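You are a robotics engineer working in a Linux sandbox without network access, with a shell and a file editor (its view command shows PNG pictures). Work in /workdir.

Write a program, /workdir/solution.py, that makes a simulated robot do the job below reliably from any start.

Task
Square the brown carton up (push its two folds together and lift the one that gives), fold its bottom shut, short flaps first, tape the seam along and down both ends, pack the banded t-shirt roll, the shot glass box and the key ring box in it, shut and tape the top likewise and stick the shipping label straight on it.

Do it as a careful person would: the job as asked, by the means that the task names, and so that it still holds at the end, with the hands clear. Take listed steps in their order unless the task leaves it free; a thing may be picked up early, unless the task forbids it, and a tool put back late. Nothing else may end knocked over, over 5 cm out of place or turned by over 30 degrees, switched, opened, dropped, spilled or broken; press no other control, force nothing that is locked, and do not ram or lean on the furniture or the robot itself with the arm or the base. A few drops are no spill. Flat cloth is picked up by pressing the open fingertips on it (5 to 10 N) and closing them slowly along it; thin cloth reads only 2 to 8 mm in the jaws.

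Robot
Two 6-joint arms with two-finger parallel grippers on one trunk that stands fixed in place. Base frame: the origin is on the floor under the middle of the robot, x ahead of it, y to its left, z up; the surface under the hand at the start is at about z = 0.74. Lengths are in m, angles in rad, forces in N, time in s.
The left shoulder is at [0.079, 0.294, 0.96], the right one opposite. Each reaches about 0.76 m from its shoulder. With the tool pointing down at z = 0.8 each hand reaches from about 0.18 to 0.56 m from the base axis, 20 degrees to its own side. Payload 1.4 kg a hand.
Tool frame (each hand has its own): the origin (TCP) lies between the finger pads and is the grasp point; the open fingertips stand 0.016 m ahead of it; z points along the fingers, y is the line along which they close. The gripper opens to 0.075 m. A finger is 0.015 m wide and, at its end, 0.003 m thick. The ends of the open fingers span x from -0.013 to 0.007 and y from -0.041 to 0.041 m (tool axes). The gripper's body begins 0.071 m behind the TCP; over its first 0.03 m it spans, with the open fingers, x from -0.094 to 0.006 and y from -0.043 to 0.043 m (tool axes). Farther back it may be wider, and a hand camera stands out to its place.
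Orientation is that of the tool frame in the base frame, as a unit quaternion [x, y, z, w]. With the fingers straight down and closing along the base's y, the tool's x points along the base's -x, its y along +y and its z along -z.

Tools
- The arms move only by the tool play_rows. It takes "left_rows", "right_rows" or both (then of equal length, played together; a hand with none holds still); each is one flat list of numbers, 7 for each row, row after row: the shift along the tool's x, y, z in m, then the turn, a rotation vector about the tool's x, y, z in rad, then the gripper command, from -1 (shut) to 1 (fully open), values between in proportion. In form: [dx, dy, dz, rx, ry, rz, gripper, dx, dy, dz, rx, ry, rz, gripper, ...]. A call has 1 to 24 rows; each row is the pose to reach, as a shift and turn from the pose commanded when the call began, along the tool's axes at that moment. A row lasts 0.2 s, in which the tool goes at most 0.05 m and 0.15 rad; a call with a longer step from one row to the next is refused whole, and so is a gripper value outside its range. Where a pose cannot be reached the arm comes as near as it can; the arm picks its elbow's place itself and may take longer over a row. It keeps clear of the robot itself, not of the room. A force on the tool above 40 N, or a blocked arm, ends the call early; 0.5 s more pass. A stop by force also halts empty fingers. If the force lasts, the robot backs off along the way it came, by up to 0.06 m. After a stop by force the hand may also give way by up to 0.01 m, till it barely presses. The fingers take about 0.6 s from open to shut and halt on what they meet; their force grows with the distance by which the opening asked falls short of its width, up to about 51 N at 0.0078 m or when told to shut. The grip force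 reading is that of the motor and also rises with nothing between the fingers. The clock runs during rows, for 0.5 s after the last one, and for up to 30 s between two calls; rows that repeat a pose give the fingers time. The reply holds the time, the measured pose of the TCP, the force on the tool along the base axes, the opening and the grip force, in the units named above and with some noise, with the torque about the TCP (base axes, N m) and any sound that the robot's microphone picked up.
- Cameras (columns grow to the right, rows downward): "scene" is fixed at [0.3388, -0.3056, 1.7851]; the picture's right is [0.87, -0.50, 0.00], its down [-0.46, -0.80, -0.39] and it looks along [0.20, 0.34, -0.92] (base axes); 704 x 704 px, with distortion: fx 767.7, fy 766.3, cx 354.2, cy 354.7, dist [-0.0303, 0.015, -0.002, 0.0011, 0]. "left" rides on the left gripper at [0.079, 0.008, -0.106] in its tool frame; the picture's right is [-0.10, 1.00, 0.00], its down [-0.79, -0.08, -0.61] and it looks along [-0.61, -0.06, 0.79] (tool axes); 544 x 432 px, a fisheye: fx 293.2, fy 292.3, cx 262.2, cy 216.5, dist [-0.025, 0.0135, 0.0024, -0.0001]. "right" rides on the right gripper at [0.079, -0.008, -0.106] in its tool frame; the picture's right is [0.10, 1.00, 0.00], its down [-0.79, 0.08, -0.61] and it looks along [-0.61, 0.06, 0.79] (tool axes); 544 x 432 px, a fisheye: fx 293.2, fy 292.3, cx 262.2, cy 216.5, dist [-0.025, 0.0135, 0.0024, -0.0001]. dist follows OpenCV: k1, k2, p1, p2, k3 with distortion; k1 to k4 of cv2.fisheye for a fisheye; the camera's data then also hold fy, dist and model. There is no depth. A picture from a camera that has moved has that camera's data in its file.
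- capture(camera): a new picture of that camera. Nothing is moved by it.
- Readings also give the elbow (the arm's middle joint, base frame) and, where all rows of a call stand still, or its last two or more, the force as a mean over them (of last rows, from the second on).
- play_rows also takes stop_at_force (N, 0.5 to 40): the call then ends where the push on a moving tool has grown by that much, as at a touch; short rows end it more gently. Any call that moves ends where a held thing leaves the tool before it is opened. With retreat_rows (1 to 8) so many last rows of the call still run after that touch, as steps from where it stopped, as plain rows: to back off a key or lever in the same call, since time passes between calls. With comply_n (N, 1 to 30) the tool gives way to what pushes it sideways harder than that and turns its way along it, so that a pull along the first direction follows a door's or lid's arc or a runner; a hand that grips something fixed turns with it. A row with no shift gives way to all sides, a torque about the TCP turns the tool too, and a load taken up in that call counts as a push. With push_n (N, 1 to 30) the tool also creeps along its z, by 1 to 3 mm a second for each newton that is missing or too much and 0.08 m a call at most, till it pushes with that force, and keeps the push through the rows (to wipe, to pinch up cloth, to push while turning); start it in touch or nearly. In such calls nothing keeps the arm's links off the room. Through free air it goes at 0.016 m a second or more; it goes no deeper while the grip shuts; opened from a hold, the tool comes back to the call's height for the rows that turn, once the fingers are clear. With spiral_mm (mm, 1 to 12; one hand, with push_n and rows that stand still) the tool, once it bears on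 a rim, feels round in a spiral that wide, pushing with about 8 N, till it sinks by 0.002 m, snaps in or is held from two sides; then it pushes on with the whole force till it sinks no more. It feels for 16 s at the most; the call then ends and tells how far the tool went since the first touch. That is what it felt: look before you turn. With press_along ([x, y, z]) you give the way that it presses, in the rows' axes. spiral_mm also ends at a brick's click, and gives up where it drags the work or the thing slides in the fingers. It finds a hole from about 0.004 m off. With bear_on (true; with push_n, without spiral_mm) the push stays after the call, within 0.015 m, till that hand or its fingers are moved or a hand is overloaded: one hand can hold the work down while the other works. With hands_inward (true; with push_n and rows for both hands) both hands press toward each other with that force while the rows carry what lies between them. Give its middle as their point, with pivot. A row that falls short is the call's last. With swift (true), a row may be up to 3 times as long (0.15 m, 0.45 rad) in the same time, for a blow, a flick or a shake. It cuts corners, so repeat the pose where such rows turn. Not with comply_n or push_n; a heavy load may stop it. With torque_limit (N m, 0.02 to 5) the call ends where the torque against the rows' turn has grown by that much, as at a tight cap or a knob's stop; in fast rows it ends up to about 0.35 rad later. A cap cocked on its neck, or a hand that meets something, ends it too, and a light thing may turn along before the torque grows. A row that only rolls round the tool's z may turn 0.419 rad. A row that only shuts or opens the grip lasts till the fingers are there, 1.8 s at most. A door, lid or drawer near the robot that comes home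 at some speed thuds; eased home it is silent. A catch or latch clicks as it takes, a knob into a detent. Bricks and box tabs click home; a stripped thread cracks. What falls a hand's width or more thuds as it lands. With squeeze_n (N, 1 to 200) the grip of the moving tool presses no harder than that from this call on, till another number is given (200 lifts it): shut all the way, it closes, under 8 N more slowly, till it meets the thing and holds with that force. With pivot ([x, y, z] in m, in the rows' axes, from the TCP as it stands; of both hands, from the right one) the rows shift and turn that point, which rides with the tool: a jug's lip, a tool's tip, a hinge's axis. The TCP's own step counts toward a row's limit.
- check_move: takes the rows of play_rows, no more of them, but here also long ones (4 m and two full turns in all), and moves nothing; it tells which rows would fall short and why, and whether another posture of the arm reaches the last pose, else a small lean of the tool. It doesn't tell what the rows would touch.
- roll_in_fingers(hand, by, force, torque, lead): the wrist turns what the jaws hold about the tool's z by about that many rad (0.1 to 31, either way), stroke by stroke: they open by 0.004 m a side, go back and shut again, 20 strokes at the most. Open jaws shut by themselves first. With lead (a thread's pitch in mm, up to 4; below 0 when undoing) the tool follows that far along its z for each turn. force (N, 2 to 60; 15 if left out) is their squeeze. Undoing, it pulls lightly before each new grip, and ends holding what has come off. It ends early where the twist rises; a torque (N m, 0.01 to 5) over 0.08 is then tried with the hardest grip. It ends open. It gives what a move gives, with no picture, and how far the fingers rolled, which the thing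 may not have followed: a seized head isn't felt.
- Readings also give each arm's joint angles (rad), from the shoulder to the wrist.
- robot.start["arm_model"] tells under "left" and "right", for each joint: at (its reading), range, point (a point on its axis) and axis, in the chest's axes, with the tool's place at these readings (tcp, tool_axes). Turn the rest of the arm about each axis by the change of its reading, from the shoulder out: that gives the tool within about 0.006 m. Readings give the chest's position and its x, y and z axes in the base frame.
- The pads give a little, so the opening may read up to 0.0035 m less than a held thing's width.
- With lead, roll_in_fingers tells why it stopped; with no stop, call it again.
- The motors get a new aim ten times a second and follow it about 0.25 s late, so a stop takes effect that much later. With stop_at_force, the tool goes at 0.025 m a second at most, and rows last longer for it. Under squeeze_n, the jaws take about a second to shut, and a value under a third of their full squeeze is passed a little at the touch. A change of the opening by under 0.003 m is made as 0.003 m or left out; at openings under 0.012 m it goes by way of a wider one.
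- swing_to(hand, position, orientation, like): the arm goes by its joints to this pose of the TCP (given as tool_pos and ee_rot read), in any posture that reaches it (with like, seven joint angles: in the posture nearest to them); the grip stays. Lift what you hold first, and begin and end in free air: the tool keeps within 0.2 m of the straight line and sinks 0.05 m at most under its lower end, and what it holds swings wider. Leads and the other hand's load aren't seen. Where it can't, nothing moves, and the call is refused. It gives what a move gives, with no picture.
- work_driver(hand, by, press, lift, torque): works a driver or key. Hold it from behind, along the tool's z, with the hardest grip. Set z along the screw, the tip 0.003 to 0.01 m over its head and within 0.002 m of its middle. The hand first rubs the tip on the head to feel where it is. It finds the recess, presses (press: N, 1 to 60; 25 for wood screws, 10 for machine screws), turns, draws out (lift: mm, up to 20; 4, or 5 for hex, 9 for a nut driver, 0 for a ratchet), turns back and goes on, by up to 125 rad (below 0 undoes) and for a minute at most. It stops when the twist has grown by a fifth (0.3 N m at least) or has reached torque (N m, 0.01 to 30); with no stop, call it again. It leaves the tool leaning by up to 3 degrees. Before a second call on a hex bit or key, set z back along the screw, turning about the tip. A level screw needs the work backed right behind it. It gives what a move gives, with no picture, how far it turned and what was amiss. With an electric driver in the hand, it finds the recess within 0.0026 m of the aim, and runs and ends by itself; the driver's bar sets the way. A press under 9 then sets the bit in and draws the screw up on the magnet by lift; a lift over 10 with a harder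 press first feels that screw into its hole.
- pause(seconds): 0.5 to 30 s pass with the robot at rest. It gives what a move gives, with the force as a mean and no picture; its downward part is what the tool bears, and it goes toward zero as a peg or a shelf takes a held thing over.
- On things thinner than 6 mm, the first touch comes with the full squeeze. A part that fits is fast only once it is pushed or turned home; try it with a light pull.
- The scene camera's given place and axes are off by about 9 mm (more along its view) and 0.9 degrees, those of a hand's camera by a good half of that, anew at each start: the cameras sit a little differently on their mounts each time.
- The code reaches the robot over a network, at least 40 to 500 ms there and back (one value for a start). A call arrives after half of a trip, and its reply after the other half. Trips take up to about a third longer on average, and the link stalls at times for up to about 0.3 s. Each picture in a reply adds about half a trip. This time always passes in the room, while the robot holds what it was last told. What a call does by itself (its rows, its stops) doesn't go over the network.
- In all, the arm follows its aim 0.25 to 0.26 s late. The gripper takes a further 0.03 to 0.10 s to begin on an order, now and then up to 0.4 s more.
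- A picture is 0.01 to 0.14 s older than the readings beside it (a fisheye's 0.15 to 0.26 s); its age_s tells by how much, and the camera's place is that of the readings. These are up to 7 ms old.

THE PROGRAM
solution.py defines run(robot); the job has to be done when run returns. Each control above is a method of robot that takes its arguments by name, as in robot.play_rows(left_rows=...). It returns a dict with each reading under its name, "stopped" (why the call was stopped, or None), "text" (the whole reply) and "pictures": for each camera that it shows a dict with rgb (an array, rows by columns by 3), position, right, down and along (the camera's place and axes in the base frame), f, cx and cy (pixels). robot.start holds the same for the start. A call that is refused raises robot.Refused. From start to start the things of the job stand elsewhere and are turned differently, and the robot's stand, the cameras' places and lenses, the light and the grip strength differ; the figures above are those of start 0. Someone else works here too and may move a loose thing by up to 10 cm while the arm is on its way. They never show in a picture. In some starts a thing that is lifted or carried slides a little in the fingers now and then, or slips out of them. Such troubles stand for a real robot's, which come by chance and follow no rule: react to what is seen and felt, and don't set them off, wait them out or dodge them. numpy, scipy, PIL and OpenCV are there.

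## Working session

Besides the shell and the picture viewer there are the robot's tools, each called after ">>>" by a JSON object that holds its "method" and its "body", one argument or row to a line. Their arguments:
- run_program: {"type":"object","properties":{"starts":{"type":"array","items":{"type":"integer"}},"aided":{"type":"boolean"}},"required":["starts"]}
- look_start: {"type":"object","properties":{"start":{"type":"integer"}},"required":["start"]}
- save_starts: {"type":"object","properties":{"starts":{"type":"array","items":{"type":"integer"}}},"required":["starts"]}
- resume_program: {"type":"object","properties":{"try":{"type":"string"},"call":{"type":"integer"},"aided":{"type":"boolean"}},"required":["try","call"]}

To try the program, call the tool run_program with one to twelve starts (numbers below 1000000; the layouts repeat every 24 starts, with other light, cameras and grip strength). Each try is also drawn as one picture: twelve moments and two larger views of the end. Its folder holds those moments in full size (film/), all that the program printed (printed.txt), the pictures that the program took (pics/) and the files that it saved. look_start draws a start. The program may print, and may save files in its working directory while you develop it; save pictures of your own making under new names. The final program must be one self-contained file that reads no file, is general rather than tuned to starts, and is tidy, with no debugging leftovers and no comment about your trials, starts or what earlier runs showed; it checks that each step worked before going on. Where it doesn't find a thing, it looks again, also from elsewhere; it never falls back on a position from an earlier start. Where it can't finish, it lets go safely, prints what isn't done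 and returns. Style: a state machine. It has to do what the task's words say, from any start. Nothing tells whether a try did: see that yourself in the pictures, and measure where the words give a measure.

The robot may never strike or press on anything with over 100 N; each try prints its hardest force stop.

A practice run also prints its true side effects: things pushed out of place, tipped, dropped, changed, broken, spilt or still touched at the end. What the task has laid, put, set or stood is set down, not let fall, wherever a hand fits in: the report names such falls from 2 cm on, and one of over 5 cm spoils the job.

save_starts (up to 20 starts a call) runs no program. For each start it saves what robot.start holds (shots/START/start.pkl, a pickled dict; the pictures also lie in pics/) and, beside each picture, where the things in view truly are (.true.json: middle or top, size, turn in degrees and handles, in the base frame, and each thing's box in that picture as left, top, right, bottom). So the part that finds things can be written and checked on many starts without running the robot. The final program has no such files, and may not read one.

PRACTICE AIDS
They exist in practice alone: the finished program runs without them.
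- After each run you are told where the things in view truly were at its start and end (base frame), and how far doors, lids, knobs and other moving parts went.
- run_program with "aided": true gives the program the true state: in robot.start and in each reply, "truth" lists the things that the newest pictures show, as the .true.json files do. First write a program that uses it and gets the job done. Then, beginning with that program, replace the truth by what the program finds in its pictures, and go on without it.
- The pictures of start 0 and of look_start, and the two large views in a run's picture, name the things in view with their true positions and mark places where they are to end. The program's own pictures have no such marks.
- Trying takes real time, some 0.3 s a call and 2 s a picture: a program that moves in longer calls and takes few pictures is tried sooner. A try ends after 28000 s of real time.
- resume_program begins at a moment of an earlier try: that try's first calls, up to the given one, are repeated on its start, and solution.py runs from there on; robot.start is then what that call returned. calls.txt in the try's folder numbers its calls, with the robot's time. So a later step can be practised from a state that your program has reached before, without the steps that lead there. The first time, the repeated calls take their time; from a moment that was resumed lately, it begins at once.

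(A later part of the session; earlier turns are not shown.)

```bash
cd /workdir; ls; ls dev; wc -l dev/*.py
```

```text
__pycache__
dev
pics
runs
shots
solution.py
start0
tmp
cam.py
crop.py
dbg.py
dry
e1.py
e10.py
e11.py
e12.py
e13.py
e14.py
e15.py
e16.py
e17.py
e18.py
e19.py
e2.py
e20.py
e21.py
e22.py
e23.py
e24.py
e25.py
e26.py
e27.py
e3.py
e4.py
e5.py
e6.py
e7.py
e8.py
e9.py
flaps.py
gun.py
kin.py
last
mk.sh
mont.py
off.py
plan.py
rig.py
show
   47 dev/cam.py
   14 dev/crop.py
  142 dev/dbg.py
   18 dev/e1.py
   44 dev/e10.py
   32 dev/e11.py
   24 dev/e12.py
   24 dev/e13.py
   27 dev/e14.py
   22 dev/e15.py
   27 dev/e16.py
   19 dev/e17.py
   33 dev/e18.py
   18 dev/e19.py
   25 dev/e2.py
   20 dev/e20.py
   20 dev/e21.py
   22 dev/e22.py
   25 dev/e23.py
   13 dev/e24.py
   45 dev/e25.py
   61 dev/e26.py
   17 dev/e27.py
   13 dev/e3.py
   26 dev/e4.py
   26 dev/e5.py
   22 dev/e6.py
   16 dev/e7.py
   31 dev/e8.py
   61 dev/e9.py
   50 dev/flaps.py
   14 dev/gun.py
  111 dev/kin.py
   13 dev/mont.py
    9 dev/off.py
  117 dev/plan.py
   95 dev/rig.py
 1343 total
```

```bash
cd /workdir; cat dev/kin.py dev/plan.py dev/rig.py
```

```text
import numpy as np
from scipy.spatial.transform import Rotation as Rot

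UP = np.array([0.0, 0.0, 1.0])


def unit(v):
    v = np.asarray(v, float)
    return v / np.linalg.norm(v)


def rot(axis, angle):
    return Rot.from_rotvec(unit(axis) * angle).as_matrix()


def pose(p, R=None):
    T = np.eye(4)
    T[:3, 3] = p
    if R is not None:
        T[:3, :3] = R
    return T


def axes_zx(z, x):
    """Rotation whose z is the given direction and whose x lies as near as can be to the second."""
    z = unit(z)
    x = unit(np.asarray(x, float) - np.dot(x, z) * z)
    return np.column_stack([x, np.cross(z, x), z])


def axes_zy(z, y):
    z = unit(z)
    y = unit(np.asarray(y, float) - np.dot(y, z) * z)
    return np.column_stack([np.cross(y, z), y, z])


def moved(T, shift):
    T = T.copy()
    T[:3, 3] += shift
    return T


def turned(T, axis, angle, about):
    R = rot(axis, angle)
    about = np.asarray(about, float)
    return pose(about - R @ about, R) @ T


def inv(T):
    return pose(-T[:3, :3].T @ T[:3, 3], T[:3, :3].T)


def apply(T, pts):
    return np.asarray(pts, float) @ T[:3, :3].T + T[:3, 3]


def gap(A, B):
    """Distance and angle between two poses."""
    return np.linalg.norm(B[:3, 3] - A[:3, 3]), Rot.from_matrix(A[:3, :3].T @ B[:3, :3]).magnitude()


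def blend(A, B, t):
    turn = Rot.from_matrix(A[:3, :3].T @ B[:3, :3]).as_rotvec()
    return pose(A[:3, 3] + t * (B[:3, 3] - A[:3, 3]), A[:3, :3] @ Rot.from_rotvec(t * turn).as_matrix())


SIDE = {"left": 1.0, "right": -1.0}
UPPER, FORE, FORE_BEND, WRIST = 0.264, float(np.hypot(0.245, 0.06)), float(np.arctan2(0.06, 0.245)), 0.074
WRIST_IN_TOOL = np.array([-0.044, 0.0, -0.1663])
LOW = np.array([-2.583, -1.536, 0.035, -1.536, 0.035, -2.059])
HIGH = np.array([3.019, 2.059, 3.054, 1.536, 3.107, 2.059])


def solve(hand, T):
    """Joint angles for a tool pose, the room left to the nearest limit (rad, below 0: out of reach), and the joints' places."""
    s = SIDE[hand]
    base = np.array([0.06, 0.3 * s, 0.96])
    wrist = T[:3, 3] + T[:3, :3] @ WRIST_IN_TOOL
    az = np.arctan2(wrist[1] - base[1], wrist[0] - base[0])
    out, side = np.array([np.cos(az), np.sin(az), 0.0]), np.array([-np.sin(az), np.cos(az), 0.0])
    z = T[:3, 2]
    yaw = np.arcsin(np.clip(z @ side, -1, 1))
    pitch = np.arctan2(-z[2], z @ out)
    if pitch < -1.6:
        pitch += 2 * np.pi
    normal = np.sin(pitch) * out + np.cos(pitch) * UP
    shoulder = base + 0.02 * out
    knuckle = wrist - WRIST * (np.cos(pitch) * out - np.sin(pitch) * UP)
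    r, h = (knuckle - shoulder) @ out, knuckle[2] - shoulder[2]
    far = np.hypot(r, h)
    bend = np.arccos(np.clip((far ** 2 - UPPER ** 2 - FORE ** 2) / (2 * UPPER * FORE), -1, 1))
    q2 = np.arctan2(r, h) - np.arctan2(FORE * np.sin(bend), UPPER + FORE * np.cos(bend))
    q3 = bend + FORE_BEND
    roll = np.arctan2(np.cross(-normal, T[:3, 0]) @ z, -normal @ T[:3, 0])
    q = np.array([-s * az, q2, q3, pitch - q2 - q3 + np.pi / 2, np.pi / 2 + s * yaw, -s * roll])
    room = min((q - LOW).min(), (HIGH - q).min(), 12.0 * (UPPER + FORE - far))
    elbow = shoulder + UPPER * (np.sin(q2) * out + np.cos(q2) * UP)
    return q, room, (shoulder, elbow, knuckle, wrist)


HAND_BALLS = np.array([[-0.044, 0, -0.125, 0.071], [-0.044, 0, -0.085, 0.042], [0.085, 0, -0.11, 0.032], [0, 0, 0, 0.035]])


def reach(hand, T):
    """Room to the joints' limits (rad) or to the robot's own stand (0.1 for each cm), whichever is less."""
    _, room, (_, _, knuckle, wrist) = solve(hand, T)
    balls = np.vstack([np.column_stack([apply(T, HAND_BALLS[:, :3]), HAND_BALLS[:, 3]]), [*knuckle, 0.04], [*wrist, 0.04]])
    x, y, z, r = balls.T
    bench = np.hypot(np.maximum(x - 0.16, 0), np.maximum(z - 0.841, 0)) - r
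    block = np.sqrt(np.maximum(x - 0.098, 0) ** 2 + np.maximum(np.abs(np.abs(y) - 0.3) - 0.06, 0) ** 2 + np.maximum(z - 1.0, 0) ** 2) - r
    return min(room, 10 * min(bench.min(), block.min(), (x - r).min() - 0.06))
TABLE = 0.74


def forward(hand, q):
    """Tool poses and the places of shoulder, elbow, knuckle and wrist for rows of joint angles."""
    s = SIDE[hand]
    az, pitch = -s * q[..., 0:1], q[..., 1:4].sum(-1, keepdims=True) - np.pi / 2
    yaw, roll = s * (q[..., 4:5] - np.pi / 2), -s * q[..., 5:6]
    out = np.concatenate([np.cos(az), np.sin(az), 0 * az], -1)
    side = np.cross(UP, out)

    def raised(angle):
        return np.sin(angle) * out + np.cos(angle) * UP
    shoulder = np.array([0.06, 0.3 * s, 0.96]) + 0.02 * out
    elbow = shoulder + UPPER * raised(q[..., 1:2])
    knuckle = elbow + FORE * raised(q[..., 1:2] + q[..., 2:3] - FORE_BEND)
    wrist = knuckle + WRIST * raised(pitch + np.pi / 2)
    z = np.cos(yaw) * raised(pitch + np.pi / 2) + np.sin(yaw) * side
    x = -np.cos(roll) * raised(pitch) - np.sin(roll) * np.cross(z, raised(pitch))
    T = np.zeros(q.shape[:-1] + (4, 4))
    T[..., :3, :3] = np.stack([x, np.cross(z, x), z], -1)
    T[..., :3, 3] = wrist - T[..., :3, :3] @ WRIST_IN_TOOL
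    T[..., 3, 3] = 1
    return T, (shoulder, elbow, knuckle, wrist)


def hand_balls(opening):
    """The gripper as balls (x, y, z, radius) in the tool's frame."""
    w = opening / 2
    finger = np.array([[-0.003, w + 0.002, 0.006, 0.010], [-0.008, w + 0.004, -0.015, 0.014], [-0.028, w + 0.004, -0.018, 0.012],
                       [-0.012, w + 0.007, -0.045, 0.018], [-0.047, w + 0.007, -0.047, 0.018],
                       [-0.018, w + 0.007, -0.078, 0.024], [-0.070, w + 0.007, -0.078, 0.024]])
    body = [[-0.044, 0, -0.088, 0.042], [-0.044, 0, -0.125, 0.055], [0.035, 0, -0.118, 0.018], [0.085, 0, -0.11, 0.03]]
    return np.vstack([finger, finger * [1, -1, 1, 1], body])


def arm_balls(hand, q, tool):
    """Centres and radii of the balls that stand for an arm, with those of its tool last."""
    T, (shoulder, elbow, knuckle, wrist) = forward(hand, q)
    links = [(shoulder + elbow) / 2] + [elbow + t * (knuckle - elbow) for t in (0, 0.2, 0.4, 0.6, 0.8, 1)] + [wrist]
    held = tool[:, :3] @ np.swapaxes(T[..., :3, :3], -1, -2) + T[..., None, :3, 3]
    return np.concatenate([np.stack(links, -2), held], -2), np.concatenate([[0.05, 0.05, 0.04, 0.04, 0.04, 0.04, 0.06, 0.06], tool[:, 3]])


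def box(T, low, high):
    """An obstacle that spans low to high in the frame T."""
    low, high = np.asarray(low, float), np.asarray(high, float)
    return T @ pose((low + high) / 2), np.abs(high - low) / 2


STAND = [box(np.eye(4), [-0.3, -0.8, 0.5], [0.16, 0.8, 0.84]), box(np.eye(4), [-0.3, -0.2, 0.5], [0.06, 0.2, 1.5])]


def clearances(hand, q, tool, boxes, other=None):
    """Least distances (m) of an arm from the table, the stand, each box and the other arm's balls."""
    centres, radii = arm_balls(hand, q, tool)
    out = [(centres[..., 2] - radii).min(-1) - TABLE]
    shoulder = box(np.eye(4), [0, 0.24 * SIDE[hand], 0.8], [0.098, 0.36 * SIDE[hand], 1.0])
    for first, (T, half) in [(6, b) for b in STAND + [shoulder]] + [(0, b) for b in boxes]:
        d = np.abs((centres[..., first:, :] - T[:3, 3]) @ T[:3, :3]) - half
        out.append((np.linalg.norm(np.maximum(d, 0), axis=-1) + np.minimum(d.max(-1), 0) - radii[first:]).min(-1))
    if other is not None:
        square = (centres ** 2).sum(-1)[..., None] + (other[0] ** 2).sum(-1) - 2 * centres @ other[0].T
        out.append((np.sqrt(np.maximum(square, 0)) - radii[:, None] - other[1]).min((-1, -2)))
    return np.stack(out, -1)


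def find_way(hand, start, goal, tool, boxes, other, margin=0.025):
    """Rows of joint angles that lead from start to goal round the obstacles, and how far they cut into the margin."""
    ends = np.array([solve(hand, T)[0] for T in (start, goal)])
    tight = np.minimum(clearances(hand, ends, tool, boxes, other), margin)
    end_balls = arm_balls(hand, ends, tool)[0]
    t = np.linspace(0, 1, 12, endpoint=False)[:, None]

    def lay(vias):
        knots = [np.broadcast_to(ends[0], vias[:, 0].shape), *np.swapaxes(vias, 0, 1), np.broadcast_to(ends[1], vias[:, 0].shape)]
        return np.concatenate([a[:, None] + t * (b - a)[:, None] for a, b in zip(knots, knots[1:])] + [knots[-1][:, None]], 1)

    def judge(vias):
        q = lay(vias)
        centres = arm_balls(hand, q, tool)[0]
        away = [np.linalg.norm(centres - e, axis=-1).max(-1)[..., None] for e in end_balls]
        wanted = np.minimum(margin, np.minimum(*[c + 0.12 * d for c, d in zip(tight, away)]))
        cut = np.maximum(wanted - clearances(hand, q, tool, boxes, other), 0).max(-1)
        steps = np.linalg.norm(np.diff(centres, axis=1), axis=-1).max(-1)
        return steps.sum(1) + 2 * (steps ** 2).sum(1) + 60 * cut.max(1) + 10 * cut.sum(1), cut.max(1)

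    best = np.array([[ends[0] + k / 4 * (ends[1] - ends[0]) for k in (1, 2, 3)]])
    cost, cut = judge(best)
    dice = np.random.default_rng(0)
    for k in range(60):
        if cut[0] < 0.002 and (k == 0 or k > 8):
            break
        spread = dice.choice([0.03, 0.08, 0.2, 0.5], (48, 1, 1))
        noise = dice.normal(size=(48, 1, 6)) + dice.normal(size=(48, 3, 6))
        tries = np.clip(best + spread * noise * (dice.random((48, 3, 1)) < 0.6), LOW + 0.06, HIGH - 0.06)
        tries[..., 2] = np.maximum(tries[..., 2], 0.55)
        costs, cuts = judge(tries)
        i = int(np.argmin(costs))
        if costs[i] < cost[0]:
            best, cost, cut = tries[i:i + 1], costs[i:i + 1], cuts[i:i + 1]
    return lay(best)[0], float(cut[0])


def thinned(poses, step=0.04, turn=0.13):
    """The same way in as few rows as the limits of a row allow."""
    fine = [poses[0]]
    for A, B in zip(poses, poses[1:]):
        d, a = gap(A, B)
        n = int(5 * max(d / step, a / turn)) + 1
        fine += [blend(A, B, (i + 1) / n) for i in range(n)]
    rows = [fine[0]]
    for T, following in zip(fine[1:], fine[2:]):
        d, a = gap(rows[-1], following)
        if d > step or a > turn:
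            rows.append(T)
    return rows[1:] + [fine[-1]]
HANDS = ("left", "right")


class Rig:
    """The two arms, moved by absolute tool poses."""

    def __init__(self, robot):
        self.robot = robot
        self.last = robot.start
        self.load = {h: np.zeros((0, 4)) for h in HANDS}
        self.cmd = {h: self.at(h) for h in HANDS}
        self.grip = {h: float(np.clip(self.last[h + "_finger_gap"] / 0.0375 - 1, -1, 1)) for h in HANDS}

    def at(self, hand):
        return pose(self.last[hand + "_tool_pos"], Rot.from_quat(self.last[hand + "_ee_rot"]).as_matrix())

    def force(self, hand):
        return np.array(self.last[hand + "_force"])

    def opening(self, hand):
        return self.last[hand + "_finger_gap"]

    def rows(self, paths, grips=None, **options):
        """Plays equally long lists of poses; returns why it was stopped, or None."""
        grips = grips or {}
        n = len(next(iter(paths.values())))
        parts = -(-n // 24)
        size = -(-n // parts)
        for first in range(0, n, size):
            args = {}
            for h, path in paths.items():
                back, flat = inv(self.cmd[h]), []
                for k in range(first, min(n, first + size)):
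                    D = back @ path[k]
                    self.grip[h] = float(grips[h][k]) if h in grips else self.grip[h]
                    flat += [*D[:3, 3], *Rot.from_matrix(D[:3, :3]).as_rotvec(), self.grip[h]]
                    self.cmd[h] = path[k]
                args[h + "_rows"] = [round(float(v), 6) for v in flat]
            self.last = self.robot.play_rows(**args, **options)
            why = self.last["stopped"] or ("out of reach" if "out of reach" in self.last["text"] else None)
            if why:
                for h in paths:
                    self.cmd[h] = self.at(h)
                return why
        return None

    def go(self, step=0.04, turn=0.14, hold=0, jaws=None, **kw):
        """Moves the named hands through their lists of poses together, at most `step` m and `turn` rad a row."""
        ways = {h: kw.pop(h) for h in HANDS if kw.get(h) is not None}
        kw = {k: v for k, v in kw.items() if k not in HANDS}
        ways = {h: [w] if isinstance(w, np.ndarray) else list(w) for h, w in ways.items()}
        for h, width in (jaws or {}).items():
            self.grip[h] = float(np.clip(width / 0.0375 - 1, -1, 1))
            ways.setdefault(h, [self.cmd[h]])
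        legs = max(len(w) for w in ways.values())
        ways = {h: [self.cmd[h]] + w + [w[-1]] * (legs - len(w)) for h, w in ways.items()}
        paths = {h: [] for h in ways}
        for k in range(legs):
            gaps = [gap(w[k], w[k + 1]) for w in ways.values()]
            n = max(1, int(np.ceil(max(max(d / step, a / turn) for d, a in gaps) - 1e-6)))
            for h, w in ways.items():
                paths[h] += [blend(w[k], w[k + 1], (i + 1) / n) for i in range(n)]
        return self.rows({h: p + [p[-1]] * hold for h, p in paths.items()}, **kw)

    def swing(self, hand, T):
        q = solve(hand, T)[0]
        self.last = self.robot.swing_to(hand=hand, position=[float(v) for v in T[:3, 3]],
                                        orientation=[float(v) for v in Rot.from_matrix(T[:3, :3]).as_quat()],
                                        like=[float(v) for v in np.insert(q, 2, 0.0)])
        self.cmd[hand] = self.at(hand) if self.last["stopped"] else T
        return self.last["stopped"]

    def picture(self, camera):
        reply = self.robot.capture(camera=camera)
        self.seen = reply
        return reply["pictures"][camera]

    def tool(self, hand):
        """The balls of a gripper, as it is told to stand, and of what it holds."""
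        return np.vstack([hand_balls(max(self.opening(hand), (self.grip[hand] + 1) * 0.0375)), self.load[hand]])

    def other_arm(self, hand):
        other = HANDS[hand == "left"]
        return arm_balls(other, solve(other, self.cmd[other])[0], self.tool(other))

    def travel(self, hand, goal, boxes, width=None, margin=0.025, **options):
        """Takes one hand to a pose through free air."""
        if width is not None:
            self.grip[hand] = float(np.clip(width / 0.0375 - 1, -1, 1))
        q, cut = find_way(hand, self.cmd[hand], goal, self.tool(hand), boxes, self.other_arm(hand), margin)
        if cut > 0.004: log("!!CUT", hand, round(cut, 3))
        if cut > 0.7 * margin:
            return "no free way"
        way = [self.cmd[hand], *forward(hand, q[1:-1])[0], goal]
        return self.rows({hand: thinned(way, **options)})
```

```bash
cd /workdir; cat dev/dbg.py dev/gun.py dev/flaps.py dev/e27.py; cat dev/mk.sh dev/dry
```

```text
import json, time
np.set_printoptions(precision=4, suppress=True, linewidth=200)
_log = open("log.txt", "a")
def log(*a):
    print(*a, file=_log, flush=True)
def truth(r):
    return {t["name"].replace("brown carton ", ""): t for t in r.get("truth", [])}
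def st(g, tag=""):
    for h in HANDS:
        A = g.at(h); C = g.cmd[h]
        log(tag, h[0], "at", A[:3, 3], "err", np.round((A[:3, 3] - C[:3, 3]) * 1000, 1), "ang", np.round(np.degrees(Rot.from_matrix(A[:3, :3] @ C[:3, :3].T).as_rotvec()), 1), "F", g.force(h), "gap", g.opening(h), "stop", (g.last["stopped"] or "")[:90])
def look_pose(hand, eye, target, upv=(0, 0, 1)):
    """tool pose so that the hand camera is at eye and looks at target"""
    s = SIDE[hand]
    al = unit([-0.6088, -0.0606 * s, 0.791]); ri = unit(np.array([-0.1 * s, 0.995, 0.0])); ri = unit(ri - (ri @ al) * al)
    C = pose([0.079, 0.008 * s, -0.106], np.column_stack([ri, np.cross(al, ri), al]))
    z = unit(np.array(target, float) - eye)
    W = pose(eye, axes_zy(z, np.array(upv, float)))
    return W @ inv(C)
def view(g, hand, target, dist, d, xhint=(0, 0, -1), off=20):
    """put the hand camera at dist from target, looking along d, target in the free upper part of the picture"""
    d = unit(d)
    R = axes_zx(d, xhint)
    R = R @ rot([0, 1, 0], np.radians(off))
    eye = np.array(target) - dist * d
    return pose(eye - R @ [0.079, 0.008 * SIDE[hand], -0.106], R)
def tr(g, tag="", cam="scene"):
    g.picture(cam)
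    T = truth(g.seen)
    s = " ".join("%s=%.0f" % (n.replace(" flap", "").replace("bottom", "B").replace("top", "T").replace(" ", ""), t["now"]) for n, t in sorted(T.items()) if "now" in t)
    c = T.get("brown carton"); i = T.get("inside")
    log(tag, "t=%.0f" % g.last["time"], s, "| front", c and (c["centre"], c["yaw"], c["tilt"]), "| in", i and (i["top"], i["yaw"]))
    return T
def tip(p, R):
    return pose(np.array(p) - R @ [0, 0, 0.016], R)
def settle(g, n=2, **tg):
    for _ in range(n):
        g.go(**{h: moved(g.cmd[h], np.clip(T[:3, 3] - g.at(h)[:3, 3], -0.01, 0.01) * 0.8) for h, T in tg.items()})
def wall_angle(T):
    for n in ("left wall", "right wall"):
        if n in T: return T[n]["now"]
    if "back wall" in T: return 180 - T["back wall"]["now"]
    return -1
def s1(g, tag=""):
    if DRY: return
    log(tag, " | ".join("%s %s e%s F%s" % (h[0], np.round(g.at(h)[:3, 3], 3), np.round((g.at(h)[:3, 3] - g.cmd[h][:3, 3]) * 1000).astype(int), np.round(g.force(h)).astype(int)) for h in HANDS), (g.last["stopped"] or "")[:80])
_rows = Rig.rows
def _rows_dbg(self, paths, grips=None, **o):
    for h, p in paths.items():
        r = [reach(h, T) for T in p]
        if min(r) < 0.02: log("!!REACH", h, round(min(r), 2), solve(h, p[int(np.argmin(r))])[0], p[int(np.argmin(r))][:3, 3])
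    if DRY:
        n = len(next(iter(paths.values()))); c = 9
        for k in range(n):
            P = {h: paths[h][k] if h in paths else self.cmd[h] for h in HANDS}
            c = min(c, clearances("left", solve("left", P["left"])[0], self.tool("left"), [], arm_balls("right", solve("right", P["right"])[0], self.tool("right")))[-1])
        if c < 0.005: log("!!ARMS", round(c, 3))
    out = _rows(self, paths, grips, **o)
    for l in self.last["text"].split("\n"):
        if l and not l.startswith(("time", "left_", "right_", "chest", "left joints", "right joints")): log("   >>", l[:260])
    return out
Rig.rows = _rows_dbg
import pickle, base64, os
RESUME = None
class Counted:
    def __init__(self, robot, n=0):
        self._r = robot; self.n = n; self.start = robot.start; self.Refused = robot.Refused
    def __getattr__(self, k):
        f = getattr(self._r, k)
        def call(**kw):
            self.n += 1
            return f(**kw)
        return call
def ck(g, name, obj=None):
    last = {k: v for k, v in g.last.items() if k not in ("pictures", "truth")}
    pickle.dump(dict(n=g.robot.n, load=g.load, cmd=g.cmd, grip=g.grip, last=last, obj=obj), open("ck_%s.pkl" % name, "wb"))
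def dev_rig(robot):
    g = Rig.__new__(Rig)
    if RESUME:
        d = pickle.loads(base64.b64decode(RESUME))
        g.robot = Counted(robot, d["n"]); g.cmd, g.grip, g.last, g.obj = d["cmd"], d["grip"], d["last"], d["obj"]
        g.load = d.get("load", {h: np.zeros((0, 4)) for h in HANDS})
    else:
        g.__init__(Counted(robot)); g.obj = None
    return g
def variant():
    for k in range(100):
        try:
            os.close(os.open("/workdir/tmp/var_%d" % k, os.O_CREAT | os.O_EXCL)); return k
        except FileExistsError: pass
        except Exception as e:
            log("no variant", e); return 0
KPTS = {"left wall": (0.1067, 0, 0), "right wall": (-0.1067, 0, 0), "back wall": (0, 0.0767, 0), "brown carton": (0, -0.0767, 0)}
for _n, _p in list(KPTS.items()):
    for _e, _s in (("top", 1), ("bottom", -1)):
        KPTS["%s %s flap" % (_n.split()[0].replace("brown", "front"), _e)] = (_p[0], _p[1], _s * (0.047 if _p[0] else 0.051))
def ktruth(T):
    a, b = zip(*[(KPTS[n], t["pivot"] if "flap" in n else t["centre"]) for n, t in T.items() if n in KPTS])
    a, b = np.array(a), np.array(b)
    R = Rot.align_vectors(b - b.mean(0), a - a.mean(0))[0].as_matrix()
    return pose(b.mean(0) - R @ a.mean(0), R)
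DRY = False
def kp(g, tag="", cam="scene", want=None):
    if DRY:
        if want is not None: g.dryK = want
        return getattr(g, "dryK", g.obj)
    g.picture(cam); T = truth(g.seen)
    s = " ".join("%s=%.0f" % (n.replace(" flap", "").replace("bottom", "B").replace("top", "T").replace(" ", ""), t["now"]) for n, t in sorted(T.items()) if "now" in t and abs(t["now"]) > 1.5)
    try: K = ktruth(T)
    except Exception as e: log(tag, "no K", s); return None
    log(tag, "#%d t=%.0f" % (g.robot.n, g.last["time"]), s, "| c", np.round(K[:3, 3], 3), "x", np.round(K[:3, 0], 2), "z", np.round(K[:3, 2], 2))
    return K
def pick(h, f, grid):
    """best parameters for a family of pose lists"""
    r, p = max(((min(reach(h, T) for T in f(*p)), p) for p in grid), key=lambda t: t[0]); log("   pick", h, round(r, 2), p); return p
def both(seq): return {h: [s[h] for s in seq] for h in HANDS}
def rad(a): return np.radians(a)
def heading(a): return np.array([np.cos(rad(a)), np.sin(rad(a)), 0.0])
def seam(K, near=60):
    """level frame at the carton's centre, x along the seam"""
    a = np.degrees(np.arctan2(K[1, 0], K[0, 0])); a = (a - near + 90) % 180 - 90 + near
    return pose(K[:3, 3], rot(UP, rad(a)))

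class Abort(Exception): pass
def must(why):
    if why: log("ABORT", why[:150]); raise Abort(why)
import itertools
def arms_apart(L, R, wl=0.0, wr=0.0):
    return clearances("left", solve("left", L)[0], hand_balls(wl), [], arm_balls("right", solve("right", R)[0], hand_balls(wr)))[-1]
def carton_box(F, top=0.125): return box(F, [-0.112, -0.082, -0.13], [0.112, 0.082, top])
def up(T, z): return moved(T, [0, 0, z])
def choose(h, f, grid, boxes=(), w=0.075, load=np.zeros((0, 4)), first=0):
    tool = np.vstack([hand_balls(w), load])
    def score(p):
        P = f(*p); r = min(reach(h, T) for T in P)
        c = clearances(h, np.array([solve(h, T)[0] for T in P[first:]]), tool, list(boxes))[:, 4:].min() if boxes and r > -0.2 else 1
        return min(r, 15 * c), r, c
    sc, p = max(((score(p), p) for p in grid), key=lambda t: t[0]); log("   choose", h, np.round(sc, 3), np.round(p, 3)); return p
def long_flaps(F): return [box(F, [-0.105, 0.075 * k, 0], [0.105, 0.079 * k, 0.125]) for k in (1, -1)]
def rest(h): return pose([0.3, 0.3 * SIDE[h], 1.0], axes_zx([0.3, 0, -1], [-1, 0, 0]))
def need(g, name, lo):
    if not DRY and truth(g.seen).get(name, {"now": 999})["now"] < lo: must("flap " + name)
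ROLLER = np.array([0.234, -0.033, 0.0])
GUN_BALLS = np.array([[-0.045, 0, 0, 0.02], [-0.015, 0, 0, 0.02], [0.015, 0, 0, 0.02], [0.05, 0, 0, 0.02], [0.127, 0.027, 0, 0.058],
                      [0.1, -0.01, -0.018, 0.014], [0.19, -0.015, 0, 0.026], [0.234, -0.033, 0.014, 0.0135], [0.234, -0.033, -0.014, 0.0135]])
def gunpose(S, s, z, a, y=0):
    """gun with its roller at (s, y, z) in the seam frame S, handle raised by a degrees toward +x"""
    a = np.radians(a); t = np.array([1.0, 0, 0]); xg = -t * np.cos(a) - UP * np.sin(a); yg = -t * np.sin(a) + UP * np.cos(a)
    R = np.column_stack([xg, yg, np.cross(xg, yg)]); return S @ pose(np.array([s, y, z]) - R @ ROLLER, R)
def HGf(b, flip, x=0.04):
    b = np.radians(b); return pose([x, 0, -0.004], axes_zx([np.sin(b), 0, -np.cos(b)], [flip, 0, 0]))
def gunload(HG): return np.column_stack([apply(inv(HG), GUN_BALLS[:, :3]), GUN_BALLS[:, 3]])
def holdpose(S, s, off, p, z=0.0, y=0.0):
    o, p = np.radians(off), np.radians(p)
    R = axes_zx([np.cos(o) * np.cos(p), np.sin(o) * np.cos(p), -np.sin(p)], [-np.cos(o), -np.sin(o), 0])
    return S @ pose(np.array([s, y, z]) - R @ [0.007, 0, 0.016], R)
def hinge(F, k):
    """k: 0 +x end, 1 +y side, 2 -x end, 3 -y side. y inward, z up"""
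    o = heading(90 * k); return F @ pose(o * (0.0767 if k % 2 else 0.1067) + [0, 0, 0.051 if k % 2 else 0.047], axes_zy(UP, -o))
def plate(H, k, a): 
    n = 0.105 if k % 2 else 0.074
    return box(H @ pose([0, 0, 0], rot([1, 0, 0], -rad(a))), [-n, -0.002, 0], [n, 0.002, 0.074])
def shape(F, A, skip=None):
    return [carton_box(F, 0.05)] + [plate(hinge(F, k), k, A[k]) for k in range(4) if k != skip]
def pinch(H, a, s, lean, flip, back=0.0):
    R = axes_zy([np.sin(rad(lean)), 0, -np.cos(rad(lean))], [0, flip, 0])
    return H @ pose([0, 0, 0], rot([1, 0, 0], -rad(a))) @ pose([s, 0, 0.062], R) @ pose([0, 0, -back])
def crease(g, h, F, k, A, top, S=None):
    H = hinge(F, k); H2 = H if S is None else hinge(S, k); n = 0.08 if k % 2 else 0.03
    p = choose(h, lambda *p: [pinch(H, 0, *p, 0.045), pinch(H, 0, *p), pinch(H2, 0, *p), pinch(H2, top - 5, *p)],
               itertools.product(np.linspace(-n, n, 5), range(-50, 51, 10), (1, -1)), shape(F if S is None else S, A, k), 0.004, first=2)
    must(g.travel(h, pinch(H, 0, *p, 0.045), shape(F, A), 0.05, 0.015)); must(g.go(**{h: pinch(H, 0, *p)}, step=0.02)); g.go(jaws={h: 0}, hold=4); log(g.opening(h))
    if S is not None: must(g.go(**{h: [up(pinch(hinge(blend(F, S, t), k), 0, *p), 0.004) for t in (0.25, 0.5, 0.75, 1)]}, turn=0.08, step=0.02))
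    must(g.go(**{h: [pinch(H2, a, *p) for a in np.linspace(0, top, 9)[1:]]}, hold=2)); s1(g, "bent"); kp(g, "   ", want=S)
    g.go(**{h: [pinch(H2, a, *p) for a in np.linspace(top, 0.5 * top, 4)[1:]]}); g.go(jaws={h: 0.04}, hold=2); g.go(**{h: pinch(H2, 0.5 * top, *p, 0.05)})
    A[k] = 0.5 * top; return seam(kp(g, "creased %d" % k), np.degrees(np.arctan2(*(F if S is None else S)[1::-1, 0])))
def square(g, F, S):
    def P(F, yaw, z=0): return {h: F @ pose([SIDE[h] * 0.1067, 0, 0.109 + z], rot(UP, rad(yaw)) @ axes_zx([0, 0, -1], [0, 1, 0])) for h in HANDS}
    for h in HANDS: must(g.travel(h, P(F, 0, 0.03)[h], [carton_box(F)], 0.05, 0.015))
    g.go(**P(F, 0), step=0.02); g.go(jaws={h: 0 for h in HANDS}, hold=4); kp(g, "both")
    g.go(**P(S, -8, 0.003), step=0.02, hold=3); s1(g); kp(g, "over", want=S); g.go(**P(S, 0), jaws={h: 0.04 for h in HANDS}, hold=3); g.go(**P(S, 0, 0.03))
    return seam(kp(g, "square"), 90)
def tuck(g, F, A):
    def P(u, z, w, tilt=10):
        o = {}
        for h in HANDS:
            e = SIDE[h]; R = rot([1, 0, 0], -rad(4 * (e > 0))) @ axes_zx([-e * np.sin(rad(tilt)), 0, -np.cos(rad(tilt))], [0, 1, 0])
            o[h] = F @ pose(np.array([e * (0.105 - u), 0.04, 0.047 + z]) - R @ [0, w / 2 * np.sign(-e * R[0, 1]), 0.016], R)
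        return o
    for h in HANDS: must(g.travel(h, P(0.005, 0.07, 0.07, 20)[h], shape(F, A), 0.07, 0.012))
    for ks in (((0.025, 0.06, 0.07, 20), (0.045, 0.052, 0.07, 15), (0.06, 0.03, 0.07)), ((0.06, 0.0, 0.07), (0.056, -0.03, 0.07))):
        must(g.go(**both([P(*k) for k in ks]), step=0.008)); s1(g, "sweep"); kp(g, "   ")
    g.go(**P(0.024, -0.032, 0.03), jaws={h: 0.03 for h in HANDS}, step=0.006)
    g.go(**P(0.008, -0.032, 0.012), step=0.006); g.go(jaws={h: 0.008 for h in HANDS}, hold=5); s1(g, "pinch"); log([g.opening(h) for h in HANDS]); kp(g)
    g.go(**P(0.035, -0.02, 0.05), jaws={h: 0.05 for h in HANDS}, step=0.008); g.go(**P(0.03, 0.04, 0.05), step=0.02)
    A[0] = A[2] = 88; return seam(kp(g, "tucked"), 90)
def long_push(g, F, A):
    def push(h, a, r=0.058):
        s = SIDE[h]; a = rad(a)
        R = axes_zx([0.3 if s > 0 else 0.5, -s * 0.9, -1], [0, s, 0] if s > 0 else heading(235))
        return F @ tip([0, s * (0.0767 - r * np.sin(a) + 0.01 * np.cos(a)), 0.051 + r * np.cos(a) + 0.004 * np.sin(a)], R)
    Q = lambda a: {h: push(h, a) for h in HANDS}
    for h in HANDS: must(g.travel(h, moved(Q(5)[h], F[:3, 1] * SIDE[h] * 0.01), shape(F, A), 0.0, 0.015))
    for a0, a1 in ((10, 60), (65, 90), (95, 110)):
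        must(g.go(**both([Q(a) for a in range(a0, a1 + 1, 5)]))); s1(g, a1); K = kp(g)
    g.go(**both([Q(a) for a in range(100, 19, -10)])); A[1] = A[3] = 50; return seam(kp(g, "off"), 25)
def run(robot):
    g = dev_rig(robot); F = g.obj; A = [95, 45, 95, 45]; B = shape(F, A)
    G = pose([0.465, 0.237, 0.769], rot(UP, rad(4))); G2 = pose([0.42, 0.25, 0.769], rot(UP, rad(70)))
    gb = lambda G: [box(G, [-0.06, -0.012, -0.03], [0.06, 0.012, 0.02]), box(G, [0.07, -0.045, -0.03], [0.25, 0.08, 0.03])]
    ROLL = [box(pose([0.27, 0.389, 0.76]), [-0.075, -0.03, -0.02], [0.075, 0.03, 0.02])]
    HA, HB = HGf(15, -1, 0.04), HGf(0, 1, 0.04)
    must(g.travel("left", up(G @ HA, 0.06), B + gb(G) + ROLL, 0.06)); must(g.go(left=G @ HA, step=0.02)); g.go(jaws={"left": 0}, hold=5); log(g.opening("left"))
    must(g.go(left=[up(G @ HA, 0.05), up(G2 @ HA, 0.05), up(G2 @ HA, 0.005)], step=0.02, turn=0.08)); s1(g, "gun down"); g.go(jaws={"left": 0.06}, hold=3); g.go(left=up(G2 @ HA, 0.07))
    must(g.travel("left", up(G2 @ HB, 0.06), B + gb(G2) + ROLL)); kp(g)
    must(g.go(left=G2 @ HB, step=0.02)); g.go(jaws={"left": 0}, hold=5); log(g.opening("left")); s1(g, "held"); g.picture("left")
    g.load["left"] = gunload(HB); must(g.go(left=up(G2 @ HB, 0.08), step=0.02)); st(g, "lifted"); g.picture("left"); kp(g)
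    S = up(F, 0.053)
    must(g.travel("right", holdpose(S, 0.05, 45, 55, 0.08), B, 0.075, 0.015))
    for z in (0.02, 0, -0.02, -0.035):
        g.go(right=holdpose(S, 0.05, 45, 55, z), step=0.01); s1(g, z); K = kp(g)
    F = seam(K, 25); S = up(F, 0.053); ck(g, "held", F)
    must(g.travel("left", gunpose(S, -0.16, -0.04, 90) @ HB, [carton_box(F, 0.055)] + ROLL, None, 0.02)); st(g, "pre"); g.picture("left"); g.picture("right"); kp(g); ck(g, "pre", F)
#!/bin/bash
rm -f /workdir/tmp/var_*; cd /workdir/dev; cat kin.py plan.py cam.py rig.py dbg.py "$@" > ../solution.py
if [ -n "$RES" ]; then python3 - <<P
import glob,pickle,base64
r,n="$RES".split(":"); f=glob.glob('/workdir/runs/%03d_*/ck_%s.pkl'%(int(r),n))[0]
b=open(f,'rb').read(); open('/workdir/solution.py','a').write('\nRESUME = %r\n'%base64.b64encode(b).decode())
import re,pickletools
ops=[a for o,a,p in pickletools.genops(b)]; i=ops.index('n'); print('resume try',f.split('/')[-2],'call',[a for a in ops[i:] if isinstance(a,int)][0])
P
fi
python3 -m py_compile ../solution.py
#!/usr/bin/env python3
import os,sys,traceback
os.makedirs('/workdir/tmp/dry',exist_ok=True); os.chdir('/workdir/tmp/dry')
exec(open('/workdir/solution.py').read()); DRY=True
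log=print
class R:
    Refused=Exception; start={}
    def __init__(s): s.g=None
    def reply(s):
        d={'stopped':None,'text':'','time':0,'truth':[],'pictures':{'scene':None,'left':None,'right':None}}
        for h in HANDS:
            T=s.g.cmd[h]; d.update({h+'_tool_pos':list(T[:3,3]),h+'_ee_rot':list(Rot.from_matrix(T[:3,:3]).as_quat()),h+'_force':[0,0,0],h+'_finger_gap':(s.g.grip[h]+1)*.0375})
        return d
    def __getattr__(s,k): return lambda **kw: s.reply()
r=R(); _d=dev_rig
def dev_rig(robot):
    r.g=_d(robot); return r.g
try: run(r)
except Abort: traceback.print_exc(limit=2)
os.system('rm -f /workdir/tmp/var_*')
```

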